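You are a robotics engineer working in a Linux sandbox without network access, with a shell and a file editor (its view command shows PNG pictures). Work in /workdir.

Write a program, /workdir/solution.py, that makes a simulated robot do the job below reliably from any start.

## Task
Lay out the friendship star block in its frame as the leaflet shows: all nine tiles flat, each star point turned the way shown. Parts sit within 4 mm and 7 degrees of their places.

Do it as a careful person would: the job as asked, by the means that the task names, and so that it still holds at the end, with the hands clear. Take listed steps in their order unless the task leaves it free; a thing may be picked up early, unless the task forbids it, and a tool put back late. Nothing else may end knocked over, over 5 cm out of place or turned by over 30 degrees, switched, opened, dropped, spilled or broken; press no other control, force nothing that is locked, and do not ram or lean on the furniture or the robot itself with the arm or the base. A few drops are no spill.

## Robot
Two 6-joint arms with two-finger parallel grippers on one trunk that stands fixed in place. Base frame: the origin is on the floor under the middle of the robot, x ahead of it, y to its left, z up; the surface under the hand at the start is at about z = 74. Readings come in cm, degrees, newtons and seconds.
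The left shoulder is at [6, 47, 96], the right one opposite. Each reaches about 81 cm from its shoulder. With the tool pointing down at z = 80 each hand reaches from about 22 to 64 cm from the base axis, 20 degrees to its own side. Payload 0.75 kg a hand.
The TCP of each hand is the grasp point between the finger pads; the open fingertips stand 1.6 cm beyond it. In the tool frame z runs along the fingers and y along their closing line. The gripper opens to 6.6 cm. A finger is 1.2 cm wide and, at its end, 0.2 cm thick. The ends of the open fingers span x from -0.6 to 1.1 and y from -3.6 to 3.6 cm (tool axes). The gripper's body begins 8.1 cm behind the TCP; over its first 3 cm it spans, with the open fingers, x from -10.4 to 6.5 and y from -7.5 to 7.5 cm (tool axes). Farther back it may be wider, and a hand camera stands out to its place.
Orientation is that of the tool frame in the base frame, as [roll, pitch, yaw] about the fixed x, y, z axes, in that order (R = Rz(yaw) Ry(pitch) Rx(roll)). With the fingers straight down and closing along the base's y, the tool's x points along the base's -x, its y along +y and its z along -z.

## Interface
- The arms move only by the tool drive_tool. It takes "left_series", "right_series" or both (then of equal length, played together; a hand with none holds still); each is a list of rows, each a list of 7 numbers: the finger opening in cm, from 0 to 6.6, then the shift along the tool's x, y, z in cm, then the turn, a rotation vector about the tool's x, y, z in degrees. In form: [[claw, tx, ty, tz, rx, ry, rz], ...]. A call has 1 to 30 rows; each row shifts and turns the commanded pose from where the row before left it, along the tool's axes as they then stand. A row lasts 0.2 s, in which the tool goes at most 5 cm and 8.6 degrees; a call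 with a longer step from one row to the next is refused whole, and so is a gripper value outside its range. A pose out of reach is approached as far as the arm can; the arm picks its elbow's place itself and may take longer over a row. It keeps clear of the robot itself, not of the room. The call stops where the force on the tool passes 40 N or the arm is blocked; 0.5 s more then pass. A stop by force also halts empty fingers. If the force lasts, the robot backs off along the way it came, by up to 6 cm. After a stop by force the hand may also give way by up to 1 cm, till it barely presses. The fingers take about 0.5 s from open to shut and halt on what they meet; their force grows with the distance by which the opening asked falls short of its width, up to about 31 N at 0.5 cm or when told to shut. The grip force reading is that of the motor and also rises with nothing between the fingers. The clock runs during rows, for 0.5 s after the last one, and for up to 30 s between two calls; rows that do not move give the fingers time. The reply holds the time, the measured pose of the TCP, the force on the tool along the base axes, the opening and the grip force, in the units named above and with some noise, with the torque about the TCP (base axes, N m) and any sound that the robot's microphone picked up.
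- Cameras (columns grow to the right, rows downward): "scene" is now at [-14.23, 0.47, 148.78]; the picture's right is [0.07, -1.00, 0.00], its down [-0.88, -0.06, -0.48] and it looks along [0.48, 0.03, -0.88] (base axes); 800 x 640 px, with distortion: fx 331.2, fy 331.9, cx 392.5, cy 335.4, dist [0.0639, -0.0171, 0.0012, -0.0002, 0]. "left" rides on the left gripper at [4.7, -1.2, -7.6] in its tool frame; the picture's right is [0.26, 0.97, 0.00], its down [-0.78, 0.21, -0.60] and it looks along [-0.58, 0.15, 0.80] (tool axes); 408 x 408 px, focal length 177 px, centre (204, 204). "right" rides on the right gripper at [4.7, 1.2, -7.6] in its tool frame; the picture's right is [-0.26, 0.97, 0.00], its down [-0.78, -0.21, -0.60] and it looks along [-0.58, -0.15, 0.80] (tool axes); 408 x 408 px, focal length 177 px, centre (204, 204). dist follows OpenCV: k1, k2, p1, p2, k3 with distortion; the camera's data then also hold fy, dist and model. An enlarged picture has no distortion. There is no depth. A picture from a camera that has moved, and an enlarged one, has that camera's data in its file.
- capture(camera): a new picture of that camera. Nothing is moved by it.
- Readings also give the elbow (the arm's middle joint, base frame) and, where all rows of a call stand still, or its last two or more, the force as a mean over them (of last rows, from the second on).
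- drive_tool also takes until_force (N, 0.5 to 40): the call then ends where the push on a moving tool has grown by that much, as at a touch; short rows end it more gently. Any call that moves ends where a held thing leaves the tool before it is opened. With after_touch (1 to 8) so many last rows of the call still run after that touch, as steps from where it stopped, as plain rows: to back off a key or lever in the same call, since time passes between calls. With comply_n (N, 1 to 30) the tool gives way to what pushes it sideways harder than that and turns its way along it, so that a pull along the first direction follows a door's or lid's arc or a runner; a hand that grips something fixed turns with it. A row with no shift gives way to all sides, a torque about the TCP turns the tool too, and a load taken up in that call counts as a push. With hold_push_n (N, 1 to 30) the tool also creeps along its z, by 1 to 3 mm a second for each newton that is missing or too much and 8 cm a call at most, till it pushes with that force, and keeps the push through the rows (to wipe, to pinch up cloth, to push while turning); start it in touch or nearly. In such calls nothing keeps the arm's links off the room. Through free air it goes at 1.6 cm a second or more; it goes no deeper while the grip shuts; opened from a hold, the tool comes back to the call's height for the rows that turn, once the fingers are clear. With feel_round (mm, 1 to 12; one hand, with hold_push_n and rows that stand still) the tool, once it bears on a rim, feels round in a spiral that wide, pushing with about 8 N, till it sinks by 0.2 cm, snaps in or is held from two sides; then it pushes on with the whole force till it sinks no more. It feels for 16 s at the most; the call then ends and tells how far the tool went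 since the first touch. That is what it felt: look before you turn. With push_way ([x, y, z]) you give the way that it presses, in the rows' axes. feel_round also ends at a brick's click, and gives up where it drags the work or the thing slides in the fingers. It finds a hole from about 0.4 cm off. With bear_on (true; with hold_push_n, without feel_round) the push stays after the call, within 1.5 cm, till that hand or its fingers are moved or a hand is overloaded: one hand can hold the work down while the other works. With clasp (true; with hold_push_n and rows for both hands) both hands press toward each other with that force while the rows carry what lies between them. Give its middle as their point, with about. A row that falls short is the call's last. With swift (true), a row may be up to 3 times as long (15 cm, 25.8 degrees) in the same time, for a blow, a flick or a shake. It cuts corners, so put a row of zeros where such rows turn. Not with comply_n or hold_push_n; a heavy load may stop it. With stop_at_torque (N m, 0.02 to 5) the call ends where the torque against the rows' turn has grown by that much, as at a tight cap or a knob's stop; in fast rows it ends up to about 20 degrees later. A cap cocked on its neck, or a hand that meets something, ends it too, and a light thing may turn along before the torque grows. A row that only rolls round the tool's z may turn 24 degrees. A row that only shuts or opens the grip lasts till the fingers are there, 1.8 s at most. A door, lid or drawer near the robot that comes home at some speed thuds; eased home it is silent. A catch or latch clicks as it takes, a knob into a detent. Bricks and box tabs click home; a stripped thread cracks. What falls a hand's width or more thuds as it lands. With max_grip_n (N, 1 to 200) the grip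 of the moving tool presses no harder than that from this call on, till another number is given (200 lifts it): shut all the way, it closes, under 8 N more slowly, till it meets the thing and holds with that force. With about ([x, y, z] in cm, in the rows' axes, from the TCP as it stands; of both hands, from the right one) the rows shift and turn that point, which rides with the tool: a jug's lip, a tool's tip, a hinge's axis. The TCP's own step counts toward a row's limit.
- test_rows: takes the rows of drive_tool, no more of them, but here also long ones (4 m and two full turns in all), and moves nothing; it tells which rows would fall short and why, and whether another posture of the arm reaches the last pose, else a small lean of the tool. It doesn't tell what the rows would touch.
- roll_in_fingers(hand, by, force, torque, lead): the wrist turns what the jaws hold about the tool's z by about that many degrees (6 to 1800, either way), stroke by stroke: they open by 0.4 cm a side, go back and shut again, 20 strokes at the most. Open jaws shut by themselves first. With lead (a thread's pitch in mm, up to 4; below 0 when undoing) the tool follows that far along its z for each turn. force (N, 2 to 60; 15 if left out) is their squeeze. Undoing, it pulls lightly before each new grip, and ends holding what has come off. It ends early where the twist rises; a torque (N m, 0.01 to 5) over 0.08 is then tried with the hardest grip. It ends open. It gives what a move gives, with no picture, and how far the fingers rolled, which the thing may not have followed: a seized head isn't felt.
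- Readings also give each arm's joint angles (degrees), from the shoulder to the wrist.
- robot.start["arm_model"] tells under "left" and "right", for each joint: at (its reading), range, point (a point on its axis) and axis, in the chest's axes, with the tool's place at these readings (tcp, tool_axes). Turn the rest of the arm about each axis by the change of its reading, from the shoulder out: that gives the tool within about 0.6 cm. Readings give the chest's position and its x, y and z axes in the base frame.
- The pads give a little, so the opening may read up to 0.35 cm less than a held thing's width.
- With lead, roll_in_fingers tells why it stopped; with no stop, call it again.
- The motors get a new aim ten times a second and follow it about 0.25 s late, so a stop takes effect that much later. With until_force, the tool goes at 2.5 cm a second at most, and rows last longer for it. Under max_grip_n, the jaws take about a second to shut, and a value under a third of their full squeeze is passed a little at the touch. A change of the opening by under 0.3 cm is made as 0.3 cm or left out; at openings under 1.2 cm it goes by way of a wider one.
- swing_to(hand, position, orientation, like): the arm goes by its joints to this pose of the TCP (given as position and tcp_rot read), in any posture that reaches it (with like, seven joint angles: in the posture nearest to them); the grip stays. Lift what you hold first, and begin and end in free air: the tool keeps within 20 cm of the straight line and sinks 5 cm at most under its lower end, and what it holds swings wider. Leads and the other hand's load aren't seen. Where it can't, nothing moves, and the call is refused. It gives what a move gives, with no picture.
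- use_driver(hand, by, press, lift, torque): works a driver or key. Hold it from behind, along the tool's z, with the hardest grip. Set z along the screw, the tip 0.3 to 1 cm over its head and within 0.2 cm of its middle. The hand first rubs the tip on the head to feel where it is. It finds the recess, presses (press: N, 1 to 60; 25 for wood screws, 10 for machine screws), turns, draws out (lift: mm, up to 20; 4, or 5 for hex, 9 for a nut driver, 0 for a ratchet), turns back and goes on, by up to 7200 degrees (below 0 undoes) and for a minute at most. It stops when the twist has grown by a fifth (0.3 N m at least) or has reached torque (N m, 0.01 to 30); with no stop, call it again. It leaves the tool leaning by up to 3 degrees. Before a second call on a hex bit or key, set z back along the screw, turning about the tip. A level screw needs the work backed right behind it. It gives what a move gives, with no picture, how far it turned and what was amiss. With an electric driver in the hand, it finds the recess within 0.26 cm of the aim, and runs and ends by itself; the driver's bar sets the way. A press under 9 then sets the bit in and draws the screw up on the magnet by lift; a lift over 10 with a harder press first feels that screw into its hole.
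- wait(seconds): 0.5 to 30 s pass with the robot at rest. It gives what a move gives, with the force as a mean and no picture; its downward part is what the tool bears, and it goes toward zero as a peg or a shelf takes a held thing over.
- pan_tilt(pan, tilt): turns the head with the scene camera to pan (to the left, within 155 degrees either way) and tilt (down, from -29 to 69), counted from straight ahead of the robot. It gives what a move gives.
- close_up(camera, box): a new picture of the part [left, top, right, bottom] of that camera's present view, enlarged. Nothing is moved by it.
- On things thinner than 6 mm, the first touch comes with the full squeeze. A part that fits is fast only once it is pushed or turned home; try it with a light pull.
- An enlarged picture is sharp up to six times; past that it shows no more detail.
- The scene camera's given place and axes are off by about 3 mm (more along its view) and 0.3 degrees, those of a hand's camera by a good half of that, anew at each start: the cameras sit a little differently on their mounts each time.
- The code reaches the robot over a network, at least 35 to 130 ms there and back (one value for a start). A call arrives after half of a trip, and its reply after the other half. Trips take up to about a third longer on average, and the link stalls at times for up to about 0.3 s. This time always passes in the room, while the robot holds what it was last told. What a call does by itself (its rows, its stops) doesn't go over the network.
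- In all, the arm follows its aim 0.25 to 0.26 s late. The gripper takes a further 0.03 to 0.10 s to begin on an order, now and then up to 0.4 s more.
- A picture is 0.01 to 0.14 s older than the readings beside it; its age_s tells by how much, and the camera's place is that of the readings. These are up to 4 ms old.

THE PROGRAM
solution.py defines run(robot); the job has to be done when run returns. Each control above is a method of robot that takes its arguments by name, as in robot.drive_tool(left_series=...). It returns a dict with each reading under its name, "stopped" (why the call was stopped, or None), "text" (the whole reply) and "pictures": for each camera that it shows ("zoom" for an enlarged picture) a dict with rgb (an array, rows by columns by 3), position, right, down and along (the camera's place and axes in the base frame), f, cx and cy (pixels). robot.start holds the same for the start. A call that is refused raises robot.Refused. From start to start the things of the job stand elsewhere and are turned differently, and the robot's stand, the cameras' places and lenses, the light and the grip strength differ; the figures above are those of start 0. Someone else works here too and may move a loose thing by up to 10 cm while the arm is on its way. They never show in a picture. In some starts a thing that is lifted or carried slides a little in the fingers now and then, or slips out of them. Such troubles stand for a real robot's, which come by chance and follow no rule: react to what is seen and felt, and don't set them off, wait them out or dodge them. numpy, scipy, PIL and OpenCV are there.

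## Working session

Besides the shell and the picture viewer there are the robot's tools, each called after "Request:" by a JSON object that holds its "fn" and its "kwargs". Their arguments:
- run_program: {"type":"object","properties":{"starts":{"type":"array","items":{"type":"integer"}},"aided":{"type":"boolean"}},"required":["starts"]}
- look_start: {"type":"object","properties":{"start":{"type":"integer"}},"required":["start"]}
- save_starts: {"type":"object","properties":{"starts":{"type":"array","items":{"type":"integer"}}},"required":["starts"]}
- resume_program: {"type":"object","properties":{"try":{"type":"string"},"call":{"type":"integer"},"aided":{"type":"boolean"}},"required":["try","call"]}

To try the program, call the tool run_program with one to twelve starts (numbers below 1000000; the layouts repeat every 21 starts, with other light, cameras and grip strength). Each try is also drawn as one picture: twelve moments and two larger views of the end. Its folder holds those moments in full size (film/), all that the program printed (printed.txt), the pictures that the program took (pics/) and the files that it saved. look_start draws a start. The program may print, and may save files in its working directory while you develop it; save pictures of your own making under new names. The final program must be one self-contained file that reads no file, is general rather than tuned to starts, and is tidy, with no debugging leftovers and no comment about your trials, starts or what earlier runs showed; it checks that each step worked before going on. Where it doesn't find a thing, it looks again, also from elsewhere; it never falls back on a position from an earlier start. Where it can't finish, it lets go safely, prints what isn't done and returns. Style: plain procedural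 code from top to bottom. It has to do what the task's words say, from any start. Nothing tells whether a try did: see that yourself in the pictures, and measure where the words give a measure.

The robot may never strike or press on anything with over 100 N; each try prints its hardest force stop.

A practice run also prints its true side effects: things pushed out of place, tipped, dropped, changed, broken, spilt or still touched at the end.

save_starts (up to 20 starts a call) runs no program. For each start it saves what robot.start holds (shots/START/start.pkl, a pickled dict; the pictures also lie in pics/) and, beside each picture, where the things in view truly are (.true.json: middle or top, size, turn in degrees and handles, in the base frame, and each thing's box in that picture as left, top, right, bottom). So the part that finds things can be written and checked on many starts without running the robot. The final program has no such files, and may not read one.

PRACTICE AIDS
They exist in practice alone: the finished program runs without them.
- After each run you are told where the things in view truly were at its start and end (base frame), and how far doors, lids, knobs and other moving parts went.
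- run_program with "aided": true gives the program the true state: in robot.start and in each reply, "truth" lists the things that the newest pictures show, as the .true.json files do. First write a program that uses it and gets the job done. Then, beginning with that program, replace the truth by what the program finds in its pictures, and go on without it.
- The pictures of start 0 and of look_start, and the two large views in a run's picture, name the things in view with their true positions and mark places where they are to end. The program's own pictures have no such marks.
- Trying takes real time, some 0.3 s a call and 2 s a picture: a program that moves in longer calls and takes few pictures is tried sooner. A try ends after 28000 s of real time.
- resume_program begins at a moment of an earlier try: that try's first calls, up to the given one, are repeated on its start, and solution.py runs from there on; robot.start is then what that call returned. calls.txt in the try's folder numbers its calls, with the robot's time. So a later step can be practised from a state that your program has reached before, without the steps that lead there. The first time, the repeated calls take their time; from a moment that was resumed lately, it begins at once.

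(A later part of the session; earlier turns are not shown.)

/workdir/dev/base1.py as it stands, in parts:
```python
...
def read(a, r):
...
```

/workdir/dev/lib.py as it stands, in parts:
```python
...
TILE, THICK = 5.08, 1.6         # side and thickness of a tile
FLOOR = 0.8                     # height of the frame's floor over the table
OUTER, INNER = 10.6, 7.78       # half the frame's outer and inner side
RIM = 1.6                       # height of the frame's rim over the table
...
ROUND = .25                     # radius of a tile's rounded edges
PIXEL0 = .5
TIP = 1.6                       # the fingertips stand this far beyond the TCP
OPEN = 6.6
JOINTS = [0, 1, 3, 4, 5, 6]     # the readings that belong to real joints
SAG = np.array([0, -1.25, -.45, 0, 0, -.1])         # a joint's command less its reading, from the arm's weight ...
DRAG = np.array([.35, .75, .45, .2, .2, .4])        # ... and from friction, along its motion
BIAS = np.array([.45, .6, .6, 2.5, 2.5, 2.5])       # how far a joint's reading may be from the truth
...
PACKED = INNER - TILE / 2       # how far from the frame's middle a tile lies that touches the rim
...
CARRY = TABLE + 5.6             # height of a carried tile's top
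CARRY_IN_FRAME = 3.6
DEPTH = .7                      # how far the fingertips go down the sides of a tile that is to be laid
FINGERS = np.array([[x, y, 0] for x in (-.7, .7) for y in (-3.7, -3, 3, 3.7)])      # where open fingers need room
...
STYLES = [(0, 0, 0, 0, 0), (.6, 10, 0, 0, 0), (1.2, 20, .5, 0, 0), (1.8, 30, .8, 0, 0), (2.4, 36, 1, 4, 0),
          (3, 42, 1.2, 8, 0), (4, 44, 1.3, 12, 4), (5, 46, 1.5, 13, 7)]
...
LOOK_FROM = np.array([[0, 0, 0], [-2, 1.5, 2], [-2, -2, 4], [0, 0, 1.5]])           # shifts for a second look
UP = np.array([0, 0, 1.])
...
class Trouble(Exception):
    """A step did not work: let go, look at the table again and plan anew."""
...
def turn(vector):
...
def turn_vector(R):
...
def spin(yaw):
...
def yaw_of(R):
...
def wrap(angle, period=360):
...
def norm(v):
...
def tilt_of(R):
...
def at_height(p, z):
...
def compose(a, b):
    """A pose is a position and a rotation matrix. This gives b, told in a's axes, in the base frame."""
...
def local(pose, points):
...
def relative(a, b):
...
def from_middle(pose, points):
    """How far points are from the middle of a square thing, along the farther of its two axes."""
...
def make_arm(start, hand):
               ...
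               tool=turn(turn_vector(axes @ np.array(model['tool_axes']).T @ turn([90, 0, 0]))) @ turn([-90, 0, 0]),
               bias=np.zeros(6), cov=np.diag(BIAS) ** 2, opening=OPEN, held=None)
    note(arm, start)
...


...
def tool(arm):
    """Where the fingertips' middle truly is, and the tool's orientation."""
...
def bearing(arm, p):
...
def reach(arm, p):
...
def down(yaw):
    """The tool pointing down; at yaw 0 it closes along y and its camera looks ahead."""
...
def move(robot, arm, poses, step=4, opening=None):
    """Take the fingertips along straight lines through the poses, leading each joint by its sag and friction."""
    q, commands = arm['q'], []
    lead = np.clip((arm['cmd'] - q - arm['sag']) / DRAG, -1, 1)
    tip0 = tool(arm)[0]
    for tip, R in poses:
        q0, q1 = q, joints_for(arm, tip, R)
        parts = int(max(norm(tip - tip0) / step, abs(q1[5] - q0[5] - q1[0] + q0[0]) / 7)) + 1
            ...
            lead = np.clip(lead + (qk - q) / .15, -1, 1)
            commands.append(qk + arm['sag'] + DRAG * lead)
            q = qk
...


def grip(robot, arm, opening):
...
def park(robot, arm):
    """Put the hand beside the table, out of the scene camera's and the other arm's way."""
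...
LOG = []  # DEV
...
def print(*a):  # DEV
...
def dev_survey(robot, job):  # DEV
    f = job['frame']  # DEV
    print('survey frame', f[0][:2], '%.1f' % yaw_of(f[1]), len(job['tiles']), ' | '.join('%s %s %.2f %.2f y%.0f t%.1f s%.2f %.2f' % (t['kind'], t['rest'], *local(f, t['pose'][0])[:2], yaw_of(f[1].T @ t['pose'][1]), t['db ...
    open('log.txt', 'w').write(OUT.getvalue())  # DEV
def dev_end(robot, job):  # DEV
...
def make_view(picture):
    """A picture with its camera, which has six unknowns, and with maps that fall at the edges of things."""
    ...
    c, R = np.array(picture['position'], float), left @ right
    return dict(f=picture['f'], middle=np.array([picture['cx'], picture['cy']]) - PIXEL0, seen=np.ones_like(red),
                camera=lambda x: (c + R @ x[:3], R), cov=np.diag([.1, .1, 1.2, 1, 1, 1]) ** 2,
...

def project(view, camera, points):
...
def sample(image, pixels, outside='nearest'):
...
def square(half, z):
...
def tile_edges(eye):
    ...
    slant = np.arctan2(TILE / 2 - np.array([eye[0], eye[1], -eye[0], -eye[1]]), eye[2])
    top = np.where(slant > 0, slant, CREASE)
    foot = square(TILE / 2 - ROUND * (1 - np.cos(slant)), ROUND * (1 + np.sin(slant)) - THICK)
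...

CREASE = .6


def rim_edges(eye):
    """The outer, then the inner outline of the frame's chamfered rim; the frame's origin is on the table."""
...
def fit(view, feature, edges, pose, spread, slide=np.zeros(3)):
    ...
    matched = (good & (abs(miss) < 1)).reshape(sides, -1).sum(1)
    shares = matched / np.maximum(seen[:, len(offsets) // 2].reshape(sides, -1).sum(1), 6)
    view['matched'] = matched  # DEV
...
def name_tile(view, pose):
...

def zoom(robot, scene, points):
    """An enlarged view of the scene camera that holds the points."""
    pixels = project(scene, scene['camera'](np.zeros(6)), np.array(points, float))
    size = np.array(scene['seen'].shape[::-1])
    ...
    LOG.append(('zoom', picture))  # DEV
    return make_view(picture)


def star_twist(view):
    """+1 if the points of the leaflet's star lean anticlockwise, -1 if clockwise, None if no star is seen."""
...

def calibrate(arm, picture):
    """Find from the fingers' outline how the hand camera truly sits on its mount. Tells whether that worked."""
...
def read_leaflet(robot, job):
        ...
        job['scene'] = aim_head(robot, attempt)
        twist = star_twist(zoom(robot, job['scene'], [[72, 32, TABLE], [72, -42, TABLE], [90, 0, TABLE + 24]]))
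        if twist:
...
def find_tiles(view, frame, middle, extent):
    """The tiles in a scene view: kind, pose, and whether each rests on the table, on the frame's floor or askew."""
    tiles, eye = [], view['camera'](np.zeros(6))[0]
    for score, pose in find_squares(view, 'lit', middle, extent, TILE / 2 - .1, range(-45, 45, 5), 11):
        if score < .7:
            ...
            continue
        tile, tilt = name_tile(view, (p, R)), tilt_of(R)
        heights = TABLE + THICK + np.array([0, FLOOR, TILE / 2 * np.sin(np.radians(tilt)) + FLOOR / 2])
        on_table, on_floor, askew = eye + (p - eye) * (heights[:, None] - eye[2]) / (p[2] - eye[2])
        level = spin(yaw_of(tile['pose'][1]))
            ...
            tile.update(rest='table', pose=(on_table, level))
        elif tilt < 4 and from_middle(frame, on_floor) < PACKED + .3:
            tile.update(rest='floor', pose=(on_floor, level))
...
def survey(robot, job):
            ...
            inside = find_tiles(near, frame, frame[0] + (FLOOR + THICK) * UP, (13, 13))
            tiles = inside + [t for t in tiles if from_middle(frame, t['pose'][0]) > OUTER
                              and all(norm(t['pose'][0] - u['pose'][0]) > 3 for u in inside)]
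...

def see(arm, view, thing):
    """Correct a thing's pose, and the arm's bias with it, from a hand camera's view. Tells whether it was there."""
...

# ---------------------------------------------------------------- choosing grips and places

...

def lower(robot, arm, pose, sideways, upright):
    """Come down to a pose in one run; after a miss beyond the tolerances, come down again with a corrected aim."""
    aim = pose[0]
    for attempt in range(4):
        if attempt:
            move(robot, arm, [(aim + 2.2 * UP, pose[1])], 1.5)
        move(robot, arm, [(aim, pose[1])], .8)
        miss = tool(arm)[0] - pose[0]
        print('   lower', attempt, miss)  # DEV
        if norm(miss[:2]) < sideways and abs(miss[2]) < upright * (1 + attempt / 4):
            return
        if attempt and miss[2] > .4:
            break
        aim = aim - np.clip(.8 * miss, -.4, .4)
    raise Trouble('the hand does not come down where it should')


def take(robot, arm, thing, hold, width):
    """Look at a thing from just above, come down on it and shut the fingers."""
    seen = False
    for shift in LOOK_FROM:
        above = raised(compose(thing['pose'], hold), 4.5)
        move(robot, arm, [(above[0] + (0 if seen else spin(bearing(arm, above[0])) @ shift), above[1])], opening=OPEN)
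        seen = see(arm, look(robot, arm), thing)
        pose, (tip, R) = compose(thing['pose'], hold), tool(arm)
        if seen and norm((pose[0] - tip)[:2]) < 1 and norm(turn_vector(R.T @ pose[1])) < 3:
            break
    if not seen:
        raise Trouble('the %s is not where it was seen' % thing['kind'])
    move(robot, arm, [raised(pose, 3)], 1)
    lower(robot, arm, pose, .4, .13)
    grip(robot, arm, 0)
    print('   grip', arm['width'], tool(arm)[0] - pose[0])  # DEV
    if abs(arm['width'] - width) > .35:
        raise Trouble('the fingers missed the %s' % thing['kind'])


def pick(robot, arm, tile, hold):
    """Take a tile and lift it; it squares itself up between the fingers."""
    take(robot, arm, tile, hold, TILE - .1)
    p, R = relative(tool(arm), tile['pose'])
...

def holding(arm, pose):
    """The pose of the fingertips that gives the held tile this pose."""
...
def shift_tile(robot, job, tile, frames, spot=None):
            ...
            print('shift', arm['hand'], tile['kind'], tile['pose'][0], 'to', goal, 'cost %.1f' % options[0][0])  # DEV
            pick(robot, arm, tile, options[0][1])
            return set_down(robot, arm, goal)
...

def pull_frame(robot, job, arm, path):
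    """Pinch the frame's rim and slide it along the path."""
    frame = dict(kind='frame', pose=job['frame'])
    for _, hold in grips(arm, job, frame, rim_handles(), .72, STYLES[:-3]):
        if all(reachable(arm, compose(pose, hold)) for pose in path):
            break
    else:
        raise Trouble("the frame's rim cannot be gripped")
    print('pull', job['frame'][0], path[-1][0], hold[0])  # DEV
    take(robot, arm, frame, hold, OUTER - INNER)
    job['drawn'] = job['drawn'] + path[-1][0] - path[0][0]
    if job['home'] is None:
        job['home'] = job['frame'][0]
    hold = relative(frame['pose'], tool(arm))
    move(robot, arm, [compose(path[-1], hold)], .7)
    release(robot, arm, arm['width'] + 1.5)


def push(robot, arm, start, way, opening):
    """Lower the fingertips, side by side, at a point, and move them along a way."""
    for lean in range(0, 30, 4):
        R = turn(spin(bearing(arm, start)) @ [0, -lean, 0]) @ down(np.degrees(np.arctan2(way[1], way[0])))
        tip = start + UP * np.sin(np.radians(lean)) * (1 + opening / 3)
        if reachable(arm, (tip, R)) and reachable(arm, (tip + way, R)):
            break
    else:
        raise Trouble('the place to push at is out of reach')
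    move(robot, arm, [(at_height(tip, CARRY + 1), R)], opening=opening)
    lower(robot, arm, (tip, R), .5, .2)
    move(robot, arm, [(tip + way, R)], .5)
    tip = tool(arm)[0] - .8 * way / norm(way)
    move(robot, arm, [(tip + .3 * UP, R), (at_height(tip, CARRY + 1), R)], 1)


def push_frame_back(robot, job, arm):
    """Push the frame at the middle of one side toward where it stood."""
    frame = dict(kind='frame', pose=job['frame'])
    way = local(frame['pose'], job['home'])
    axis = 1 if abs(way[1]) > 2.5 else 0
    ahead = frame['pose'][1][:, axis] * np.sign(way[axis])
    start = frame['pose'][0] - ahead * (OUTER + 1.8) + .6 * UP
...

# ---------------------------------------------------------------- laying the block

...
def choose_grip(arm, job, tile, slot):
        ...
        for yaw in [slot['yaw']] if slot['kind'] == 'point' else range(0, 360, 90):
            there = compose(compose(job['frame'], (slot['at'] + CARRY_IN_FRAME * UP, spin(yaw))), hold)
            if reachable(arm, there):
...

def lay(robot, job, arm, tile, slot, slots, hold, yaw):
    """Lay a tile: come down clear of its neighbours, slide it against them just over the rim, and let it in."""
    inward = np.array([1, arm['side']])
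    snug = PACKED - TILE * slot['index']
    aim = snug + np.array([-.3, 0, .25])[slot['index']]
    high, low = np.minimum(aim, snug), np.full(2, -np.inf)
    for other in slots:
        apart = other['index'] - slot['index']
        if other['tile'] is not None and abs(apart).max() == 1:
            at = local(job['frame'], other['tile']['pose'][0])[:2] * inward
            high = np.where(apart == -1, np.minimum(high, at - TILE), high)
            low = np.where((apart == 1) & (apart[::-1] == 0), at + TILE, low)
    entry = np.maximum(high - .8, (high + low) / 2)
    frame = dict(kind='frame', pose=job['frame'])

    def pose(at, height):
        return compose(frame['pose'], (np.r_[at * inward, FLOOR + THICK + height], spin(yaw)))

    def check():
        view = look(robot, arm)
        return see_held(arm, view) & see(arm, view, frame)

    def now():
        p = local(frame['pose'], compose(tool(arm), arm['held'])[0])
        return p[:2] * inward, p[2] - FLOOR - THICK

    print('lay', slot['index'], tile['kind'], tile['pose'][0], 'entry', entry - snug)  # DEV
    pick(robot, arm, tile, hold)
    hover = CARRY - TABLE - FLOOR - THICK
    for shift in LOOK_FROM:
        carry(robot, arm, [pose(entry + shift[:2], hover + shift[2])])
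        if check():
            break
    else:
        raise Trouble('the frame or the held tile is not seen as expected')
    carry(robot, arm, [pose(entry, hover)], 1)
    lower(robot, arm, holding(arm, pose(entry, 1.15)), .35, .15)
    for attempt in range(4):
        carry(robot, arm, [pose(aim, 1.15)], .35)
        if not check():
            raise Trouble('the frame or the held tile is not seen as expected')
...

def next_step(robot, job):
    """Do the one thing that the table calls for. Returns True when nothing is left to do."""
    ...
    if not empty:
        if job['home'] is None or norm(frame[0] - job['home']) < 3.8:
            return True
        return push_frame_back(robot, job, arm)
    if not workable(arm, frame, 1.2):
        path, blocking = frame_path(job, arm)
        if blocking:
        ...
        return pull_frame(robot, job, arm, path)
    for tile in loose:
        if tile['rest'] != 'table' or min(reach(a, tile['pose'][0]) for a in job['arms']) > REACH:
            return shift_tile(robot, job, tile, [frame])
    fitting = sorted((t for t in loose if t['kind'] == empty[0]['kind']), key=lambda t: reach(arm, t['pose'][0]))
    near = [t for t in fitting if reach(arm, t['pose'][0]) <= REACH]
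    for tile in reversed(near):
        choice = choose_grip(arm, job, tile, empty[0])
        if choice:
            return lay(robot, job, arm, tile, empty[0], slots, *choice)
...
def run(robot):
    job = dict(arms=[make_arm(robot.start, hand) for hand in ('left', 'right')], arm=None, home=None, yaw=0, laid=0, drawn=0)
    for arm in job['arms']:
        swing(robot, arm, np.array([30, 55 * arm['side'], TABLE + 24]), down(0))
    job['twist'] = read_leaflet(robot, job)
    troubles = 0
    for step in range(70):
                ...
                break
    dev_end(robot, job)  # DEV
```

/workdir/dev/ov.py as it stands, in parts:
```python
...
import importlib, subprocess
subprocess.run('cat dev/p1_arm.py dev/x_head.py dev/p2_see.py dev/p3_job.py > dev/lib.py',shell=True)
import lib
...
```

View /workdir/v.png

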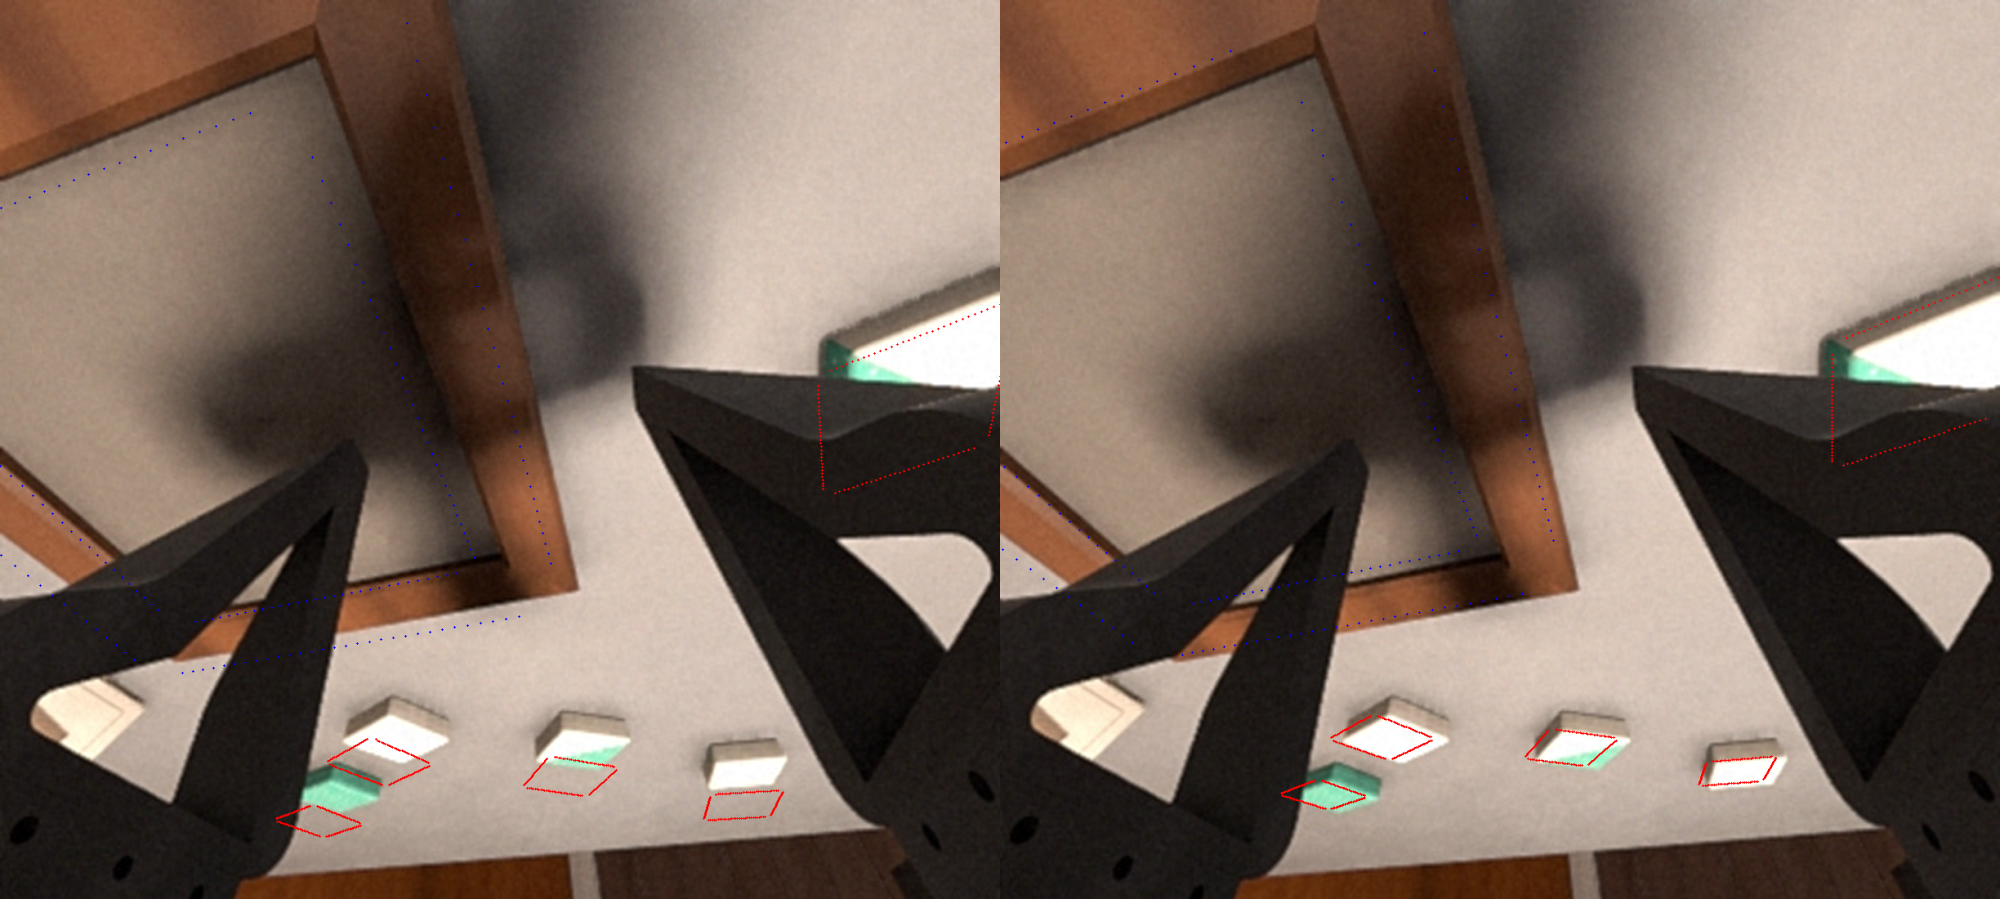

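```bash
cd /workdir && python - <<'EOF'
def sub(s,a,b):
    assert s.count(a)==1,(s.count(a),a)
    return s.replace(a,b)
s=open('dev/p1_arm.py').read()
s=sub(s,"SAG = np.array([0, -1.25, -.45, 0, 0, -.1])  ","SAG = np.array([0, -1.2, -.5, 0, .05, -.1])  ")
s=sub(s,"DRAG = np.array([.35, .75, .45, .2, .2, .4])  ","DRAG = np.array([.28, .78, .5, .2, .15, .35]) ")
s=sub(s,"cov=np.diag(BIAS) ** 2,","cov=np.diag(BIAS) ** 2, trim=0,")
s=sub(s,'''    q, commands = arm['q'], []
    lead = np.clip((arm['cmd'] - q - arm['sag']) / DRAG, -1, 1)
    tip0 = tool(arm)[0]
    for tip, R in poses:
''','''    def load(tip):
        return np.array([1, .2 + reach(arm, tip) / 60, 1, 1, 1, 1])

    q, tip0, commands = arm['q'], tool(arm)[0], []
    lead = np.clip(((arm['cmd'] - q) / load(tip0) - SAG) / DRAG, -1, 1)
    for tip, R in poses:
        tip = tip + arm['trim'] * UP
''')
s=sub(s,"commands.append(qk + arm['sag'] + DRAG * lead)","commands.append(qk + load(tip0 + (tip - tip0) * k) * (SAG + DRAG * lead))")
s=sub(s,"DEPTH = .7 ","DEPTH = .6 ")
s=sub(s,"CARRY_IN_FRAME = 3.6\n","")
s=sub(s,"PIXEL0 = .5\n","")
open('dev/p1_arm.py','w').write(s)

s=open('dev/p2_see.py').read()
s=sub(s,"- PIXEL0","- .5")
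s=sub(s,"np.where(slant > 0, slant, CREASE)","np.where(slant > 0, slant, .6)")
s=sub(s,"CREASE = .6\n\n\n","")
s=sub(s,".reshape(sides, -1).sum(1), 6)",".reshape(sides, -1).sum(1), len(J) / sides / 3)")
s=sub(s,'''def zoom(robot, scene, points):
    """An enlarged view of the scene camera that holds the points."""
''','''def zoom(robot, job, points):
    """An enlarged view of the scene camera that holds the points; its place is shifted to agree with the hands."""
    scene = job['scene']
''')
s=sub(s,"    return make_view(picture)\n\n\ndef star_twist","    return make_view(dict(picture, position=picture['position'] + job['shift']))\n\n\ndef star_twist")
s=sub(s,'''def calibrate(arm, picture):''','''def hide_tile(view, camera, pose, half):
    corners = np.array([[x, y, z] for x in (-half, half) for y in (-half, half) for z in (0, -THICK)])
    hide(view, camera, corners @ pose[1].T + pose[0])


def calibrate(arm, picture):''')
open('dev/p2_see.py','w').write(s)

s=open('dev/p3_job.py').read()
s=s.replace("zoom(robot, job['scene'], ","zoom(robot, job, ")
s=sub(s,'''    tiles, eye = [], view['camera'](np.zeros(6))[0]
''','''    tiles, camera = [], view['camera'](np.zeros(6))
    eye = camera[0]
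''')
s=sub(s,'''        tile, tilt = name_tile(view, (p, R)), tilt_of(R)
''','''        tile, tilt = name_tile(view, (p, R)), tilt_of(R)
        tile['light'] = np.median(sample(view['lit'][0], project(view, camera, square(1.5, 0) @ R.T + p)))
''')
s=sub(s,"elif tilt < 4 and from_middle(frame, on_floor) < PACKED + .3:","elif tilt < 3.3 and from_middle(frame, on_floor) < PACKED + .25:")
s=sub(s,'''            tiles = inside + [t for t in tiles if''','''            inside = [t for t in inside if t['light'] > .72 * max(u['light'] for u in inside)]
            tiles = inside + [t for t in tiles if''')
a=s.index("def see(arm"); b=s.index("# ---------------------------------------------------------------- choosing")
s=s[:a]+'''def see(arm, view, thing, ways=min):
    """Correct a thing's pose, and the arm's bias with it, from a hand camera's view. Tells whether it was there.

    The frame has to show edges that run both ways, or with ways=max at least one way."""
    LOG.append(('see', dict(thing)))  # DEV
    if thing['kind'] == 'frame':
        for tile in thing['tiles']:
            hide_tile(view, view['camera'](np.zeros(6)), tile['pose'], 2.9)
        pose, x, cov, shares = fit(view, 'rim', rim_edges, thing['pose'], [.8, .8, .01, .01, .01, 1.2])
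        there = ways(shares[0::2].max(), shares[1::2].max()) > .65
    else:
        spread = [.9, .9, .5, 3, 3, 2] if thing['rest'] == 'askew' else [.9, .9, .01, .01, .01, 1.5]
        pose, x, cov, shares = fit(view, 'shaded', tile_edges, thing['pose'], spread)
        there = shares[:4].mean() > .65 and np.sort(shares[:4])[1] > .55
    print('   see', thing['kind'], there, shares, pose[0] - thing['pose'][0], '%.1f' % yaw_of(pose[1] @ thing['pose'][1].T), 'bias', arm['bias'] + x)  # DEV
    if there:
        thing['pose'], arm['bias'], arm['cov'] = pose, arm['bias'] + x, cov
    return there


def see_held(arm, view):
    """Correct the pose of the tile in the fingers, where it may have slid, and mask it in the view."""
    camera = arm['mount'][0] - TIP * UP, arm['mount'][1]
    pose, _, _, shares = fit(dict(view, camera=lambda x: camera), 'shaded', tile_edges, arm['held'],
                             [.3, .05, .2, .3, 1, .3])
    print('   held', shares, pose[0], pose[0] - arm['held'][0], turn_vector(pose[1] @ arm['held'][1].T), arm['width'])  # DEV
    there = shares.mean() > .55
    if there:
        arm['held'] = pose
    hide_tile(view, camera, arm['held'], 2.55)
    return there


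def frame_of(job):
    return dict(kind='frame', pose=job['frame'], tiles=job['tiles'])


'''+s[b:]
a=s.index("def lower(robot"); b=s.index("def holding(")
s=s[:a]+'''def lower(robot, arm, pose, sideways, upright):
    """Come down to a pose, with a halt that shows how the arm sags there; after a miss, come down anew."""
    aim = pose[0]
    for attempt in range(4):
        if attempt:
            move(robot, arm, [(aim + 2.2 * UP, pose[1])], 1.5)
        else:
            move(robot, arm, [(aim + 1.8 * UP, pose[1])], .8)
            arm['trim'] -= .8 * np.clip(tool(arm)[0][2] - aim[2] - 1.8, -.4, .4)
        move(robot, arm, [(aim, pose[1])], .8)
        miss = tool(arm)[0] - pose[0]
        print('   lower', attempt, miss, 'trim %.2f' % arm['trim'])  # DEV
        if norm(miss[:2]) < sideways and abs(miss[2]) < upright * (1 + attempt / 4):
            return
        if attempt and miss[2] > .4:
            break
        aim = aim - np.clip(.7 * miss, -.4, .4) * [1, 1, 0]
        arm['trim'] -= .8 * np.clip(miss[2], -.3, .3)
    arm['trim'] = 0
    raise Trouble('the hand does not come down where it should')


def approach(robot, job, arm, thing, hold, height, opening):
    """Bring the fingertips over a pose on a thing and look at the thing, from other places too if it isn't seen."""
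    seen, before = False, thing['pose'][0]
    for shift in LOOK_FROM:
        p, R = raised(compose(thing['pose'], hold), height)
        move(robot, arm, [(p + (0 if seen else spin(bearing(arm, p)) @ shift), R)], opening=opening)
        seen = see(arm, look(robot, arm), thing) or seen
        (p, R), (tip, now) = compose(thing['pose'], hold), tool(arm)
        if seen and norm((p - tip)[:2]) < 1.2 and norm(turn_vector(now.T @ R)) < 3:
            break
    if not seen:
        raise Trouble('the %s is not where it was seen' % thing['kind'])
    job['shift'] = job['shift'] + np.clip(.5 * (thing['pose'][0] - before), -.6, .6) * [1, 1, 0]
    return p, R


def take(robot, job, arm, thing, hold, width):
    """Come down on a thing and shut the fingers."""
    pose = approach(robot, job, arm, thing, hold, 4.5, OPEN)
    move(robot, arm, [raised(pose, 3.2)], 1)
    lower(robot, arm, pose, .4, .12)
    grip(robot, arm, 0)
    print('   grip', arm['width'], tool(arm)[0] - pose[0])  # DEV
    if abs(arm['width'] - width) > .35:
        raise Trouble('the fingers missed the %s' % thing['kind'])


def pick(robot, job, arm, tile, hold):
    """Take a tile and lift it; it squares itself up between the fingers."""
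    take(robot, job, arm, tile, hold, TILE - .1)
    p, R = relative(tool(arm), tile['pose'])
    across = R[:, abs(R[1]).argmax()]
    arm['held'] = p * [1, 0, 1], turn(np.degrees(np.cross(across, [0, np.sign(across[1]), 0]))) @ R
    carry(robot, arm, [(at_height(tile['pose'][0], CARRY), compose(tool(arm), arm['held'])[1])], 1.5)


'''+s[b:]
s=sub(s,"pick(robot, arm, tile, options[0][1])","pick(robot, job, arm, tile, options[0][1])")
a=s.index("def pull_frame("); b=s.index("# ---------------------------------------------------------------- laying the block")
s=s[:a]+'''def pull_frame(robot, job, arm, path):
    """Pinch the frame's rim and slide it along the path."""
    frame = frame_of(job)
    for _, hold in grips(arm, job, frame, rim_handles(), .68, STYLES[:-3]):
        if all(reachable(arm, compose(pose, hold)) for pose in path):
            break
    else:
        raise Trouble("the frame's rim cannot be gripped")
    print('pull', job['frame'][0], path[-1][0], hold[0])  # DEV
    stood = job['frame'][0] - job['shift']
    take(robot, job, arm, frame, hold, OUTER - INNER)
    if job['home'] is None:
        job['home'] = stood
    move(robot, arm, [compose(path[-1], relative(frame['pose'], tool(arm)))], .7)
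    release(robot, arm, arm['width'] + 1.5)


def push(robot, job, arm, start, way, opening):
    """Lower the fingertips, side by side, at a point, and move them along a way; both are in the frame's axes."""
    frame = frame_of(job)
    outward = spin(bearing(arm, frame['pose'][0] + frame['pose'][1] @ start) - job['yaw'])
    for lean in range(0, 30, 4):
        R = turn(outward @ [0, -lean, 0]) @ down(np.degrees(np.arctan2(way[1], way[0])))
        tip = start + UP * np.sin(np.radians(lean)) * (1 + opening / 3)
        if all(reachable(arm, compose(frame['pose'], (p, R))) for p in (tip, tip + way)):
            break
    else:
        raise Trouble('the place to push at is out of reach')
    lower(robot, arm, approach(robot, job, arm, frame, (tip, R), 6, opening), .5, .15)
    move(robot, arm, [compose(frame['pose'], (tip + way, R))], .4)
    print('   pushed', local(frame['pose'], tool(arm)[0]) - tip - way)  # DEV
    tip = local(frame['pose'], tool(arm)[0]) - .8 * way / norm(way)
    move(robot, arm, [compose(frame['pose'], (tip + up * UP, R)) for up in (.3, 6)], 1)


def push_frame_back(robot, job, arm):
    """Push the frame at the middle of one side toward where it stood."""
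    way = local(job['frame'], job['home'] + job['shift'])
    axis = 1 if abs(way[1]) > 2 else 0
    ahead = np.eye(3)[axis] * np.sign(way[axis])
    print('push back', way, axis)  # DEV
    push(robot, job, arm, .6 * UP - ahead * (OUTER + 1.8), ahead * (min(abs(way[axis]) - .5, 10) + 1.6), OPEN)


def nudge_for(job, tile):
    """Where and how to push a tile that rides on the rim so that it drops in, or None if it lies otherwise."""
    p, R = relative(job['frame'], tile['pose'])
    axis = np.argmax(-R[:2, 2] * np.sign(p[:2]) * (abs(p[:2]) > PACKED - .6))
    ahead = -np.eye(3)[axis] * np.sign(p[axis])
    if R[:, 2] @ ahead > .04 and PACKED - .6 < abs(p[axis]) < PACKED + 2.5 and abs(wrap(yaw_of(R), 90)) < 12:
        return at_height(p - ahead * (TILE / 2 + 1.7), RIM + .35), ahead * (abs(p[axis]) - PACKED + 2.1)


'''+s[b:]
s=sub(s,"slot['at'] + CARRY_IN_FRAME * UP","slot['at'] + 3 * UP")
a=s.index("def lay(robot"); b=s.index("def next_step(")
s=s[:a]+'''def lay(robot, job, arm, tile, slot, slots, hold, yaw):
    """Lay a tile: come down clear of its neighbours, slide it against them just over the rim, and let it in.

    Places here count toward the far side and toward the arm's side; heights are those over the frame's floor."""
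    inward = np.array([1, arm['side']])
    snug = PACKED - TILE * slot['index']
    aim = snug + np.array([-.35, .1, .35])[slot['index']]
    high, low = np.minimum(aim + .55 * (slot['index'] == 0), snug), np.full(2, -np.inf)
    closing, hemmed = abs(spin(yaw) @ hold[1])[:2, 1].argmax(), False
    for other in slots:
        apart = other['index'] - slot['index']
        if other['tile'] is not None and abs(apart).max() == 1:
            at = local(job['frame'], other['tile']['pose'][0])[:2] * inward
            high = np.where(apart == -1, np.minimum(high, at - TILE), high)
            low = np.where((apart == 1) & (apart[::-1] == 0), at + TILE, low)
            hemmed |= apart[1 - closing] == 0
    entry = np.maximum(high - .6, (high + low) / 2)
    frame = frame_of(job)

    def pose(at, height):
        return compose(frame['pose'], (np.r_[at * inward, FLOOR + THICK + height], spin(yaw)))

    def check(ways):
        view = look(robot, arm)
        return see_held(arm, view) and see(arm, view, frame, ways)

    print('lay', slot['index'], tile['kind'], tile['pose'][0], 'entry', entry - snug, hemmed)  # DEV
    frame['tiles'] = [t for t in job['tiles'] if t is not tile]
    pick(robot, job, arm, tile, hold)
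    for shift in LOOK_FROM:
        carry(robot, arm, [pose(np.minimum(entry, [0, 9]) * .7 + shift[:2], 5.5 + shift[2])])
        if check(min):
            break
    else:
        raise Trouble('the frame or the held tile is not seen as expected')
    for attempt in range(3):
        depth = -arm['held'][0][2]
        clear = max(depth + .25, .92)
        carry(robot, arm, [pose(entry, 3.8)], 1.5)
        lower(robot, arm, holding(arm, pose(entry, clear + .15)), .3, .12)
        carry(robot, arm, [pose(aim, clear), pose(aim, depth + .12 if hemmed else max(depth - .7, 0))], .25)
        if not check(max):
            raise Trouble('the frame or the held tile is not seen as expected')
        p = local(frame['pose'], compose(tool(arm), arm['held'])[0])
        off = p[:2] * inward - snug
        print('   slid', off, 'height %.2f depth %.2f' % (p[2] - FLOOR - THICK, depth), 'tilt', turn_vector(relative(pose(aim, 0), compose(tool(arm), arm['held']))[1]))  # DEV
        short, over = off < np.where(slot['index'] == 2, -.4, -.8), (off > .1) & (slot['index'] == 0)
        if not (short | over).any():
            return release(robot, arm, TILE + .6)
        aim = aim + .25 * short - .25 * over
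        carry(robot, arm, [pose(entry, clear + .3)], .5)
    raise Trouble('the tile does not slide into its place')


'''+s[b:]
s=sub(s,"norm(frame[0] - job['home']) < 3.8:","norm(frame[0] - job['home'] - job['shift']) < 3:")
s=sub(s,'''    if not workable(arm, frame, 1.2):
''','''    for tile in loose:
        if tile['rest'] == 'askew' and job['nudges'] < 3 and nudge_for(job, tile):
            job['nudges'] += 1
            print('nudge', *nudge_for(job, tile))  # DEV
            return push(robot, job, arm, *nudge_for(job, tile), 2.5)
    job['nudges'] = 0
    if not workable(arm, frame, 1.2):
''')
s=sub(s,"laid=0, drawn=0)","laid=0,\n               shift=np.zeros(3), nudges=0)")
s=sub(s,"    dev_end(robot, job)  # DEV","""    for arm in job['arms']:
        let_go(robot, job, arm)
        park(robot, arm)
    dev_end(robot, job)  # DEV""")
open('dev/p3_job.py','w').write(s)
s=open('dev/x_head.py').read()
s=s.replace("'%s %s %.2f %.2f y%.0f t%.1f s%.2f %.2f' % (t['kind'], t['rest'], *local(f, t['pose'][0])[:2], yaw_of(f[1].T @ t['pose'][1]), t['dbg'][2], t['dbg'][0], t['dbg'][1].min()) for t in job['tiles'] if t['rest'] != 'table')","'%s %s %.2f %.2f y%.1f t%.1f%s' % (str(t['kind'])[:2], t['rest'][0], *local(f, t['pose'][0])[:2], wrap(yaw_of(f[1].T @ t['pose'][1]), 90), t['dbg'][2], ' s%.2f %.2f' % (t['dbg'][0], t['dbg'][1].min()) if t['dbg'][0] < .93 or t['dbg'][1].min() < .7 else '') for t in sorted(job['tiles'], key=lambda t: (-round(local(f, t['pose'][0])[0] / 5), local(f, t['pose'][0])[1])) if t['rest'] != 'table')")
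s=s.replace("print('survey frame', f[0][:2],","print('survey', job['shift'][:2], f[0][:2],")
open('dev/x_head.py','w').write(s)
EOF
cat > build.sh <<'EOF'
cd /workdir && cat dev/p1_arm.py dev/x_head.py dev/p2_see.py dev/p3_job.py > solution.py && cp solution.py dev/lib.py && python -c "import solution" && python -m pyflakes solution.py 2>/dev/null | head
EOF
sh build.sh
```

```text
(no output)
```

Request:
{"fn": "run_program", "kwargs": {"starts": [0,3], "aided": true}}

```text
start 0: the program ran to its end; ended at 594 s after 392 calls; force stops 0; side effects: none; picture: runs/012_start0/film.png
truly, at the start (base frame, cm): block frame middle [56.2, -2.5, 74.8], turned -88.0 degrees; corner tile middle [58.8, 20.0, 74.8], turned 31.0 degrees; star point tile middle [32.1, -33.2, 74.8], turned -131.0 degrees; corner tile middle [54.4, -22.3, 74.8], turned 53.0 degrees; star point tile middle [33.3, 0.5, 74.8], turned -167.0 degrees; centre tile middle [67.3, 28.6, 74.8], turned -65.0 degrees; star point tile middle [46.4, -31.8, 74.8], turned 19.0 degrees; corner tile middle [38.0, -14.7, 74.8], turned -99.0 degrees; star point tile middle [47.0, 24.7, 74.8], turned -121.0 degrees; corner tile middle [35.2, 32.2, 74.8], turned 87.0 degrees
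truly, at the end (base frame, cm): block frame middle [54.2, -2.9, 74.8], turned -89.0 degrees; corner tile middle [49.2, -8.2, 75.6], turned -89.0 degrees; star point tile middle [54.0, 2.1, 75.6], turned 1.0 degrees; corner tile middle [59.4, -8.0, 75.6], turned 1.0 degrees; star point tile middle [59.3, -2.9, 75.6], turned -89.0 degrees; centre tile middle [54.2, -3.0, 75.6], turned -179.0 degrees; star point tile middle [54.3, -8.1, 75.6], turned -179.0 degrees; corner tile middle [59.1, 2.2, 75.6], turned -178.0 degrees; star point tile middle [49.1, -3.2, 75.6], turned 91.0 degrees; corner tile middle [48.9, 1.9, 75.6], turned 1.0 degrees
Trouble: the frame and nine tiles are not all seen
Trouble: the frame's rim cannot be gripped
Trouble: the frame's rim cannot be gripped
Trouble: the frame's rim cannot be gripped
The block is laid.
END laid 9

start 3: the program ran to its end; ended at 412 s after 304 calls; force stops 0; side effects: none; picture: runs/012_start3/film.png
truly, at the start (base frame, cm): block frame middle [47.8, -4.5, 74.8], turned -89.0 degrees; corner tile middle [49.0, 14.6, 74.8], turned 80.0 degrees; star point tile middle [37.3, -25.0, 74.8], turned -168.0 degrees; corner tile middle [34.3, -36.0, 74.8], turned -66.0 degrees; star point tile middle [55.5, 23.1, 74.8], turned -4.0 degrees; centre tile middle [28.7, 25.3, 74.8], turned 99.0 degrees; star point tile middle [52.9, -34.0, 74.8], turned -1.0 degrees; corner tile middle [60.7, -28.0, 74.8], turned 48.0 degrees; star point tile middle [39.4, 21.6, 74.8], turned 0.0 degrees; corner tile middle [65.1, 27.9, 74.8], turned -19.0 degrees
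truly, at the end (base frame, cm): block frame middle [41.3, -12.6, 74.8], turned -89.0 degrees; corner tile middle [36.4, -17.1, 75.6], turned 1.0 degrees; star point tile middle [41.5, -17.7, 75.6], turned -179.0 degrees; corner tile middle [46.4, -7.4, 75.6], turned -88.0 degrees; star point tile middle [55.5, 23.1, 74.8], turned -4.0 degrees; centre tile middle [41.4, -12.6, 75.6], turned 1.0 degrees; star point tile middle [46.5, -12.5, 75.6], turned -89.0 degrees; corner tile middle [46.6, -17.7, 75.6], turned 1.0 degrees; star point tile middle [41.3, -7.6, 75.6], turned 1.0 degrees; corner tile middle [59.9, 32.5, 74.8], turned -17.0 degrees
Trouble: the frame and nine tiles are not all seen
Trouble: the frame and nine tiles are not all seen
Trouble: the frame and nine tiles are not all seen
Trouble: the frame and nine tiles are not all seen
Trouble: the frame and nine tiles are not all seen
Trouble: the frame and nine tiles are not all seen
END laid 6
```

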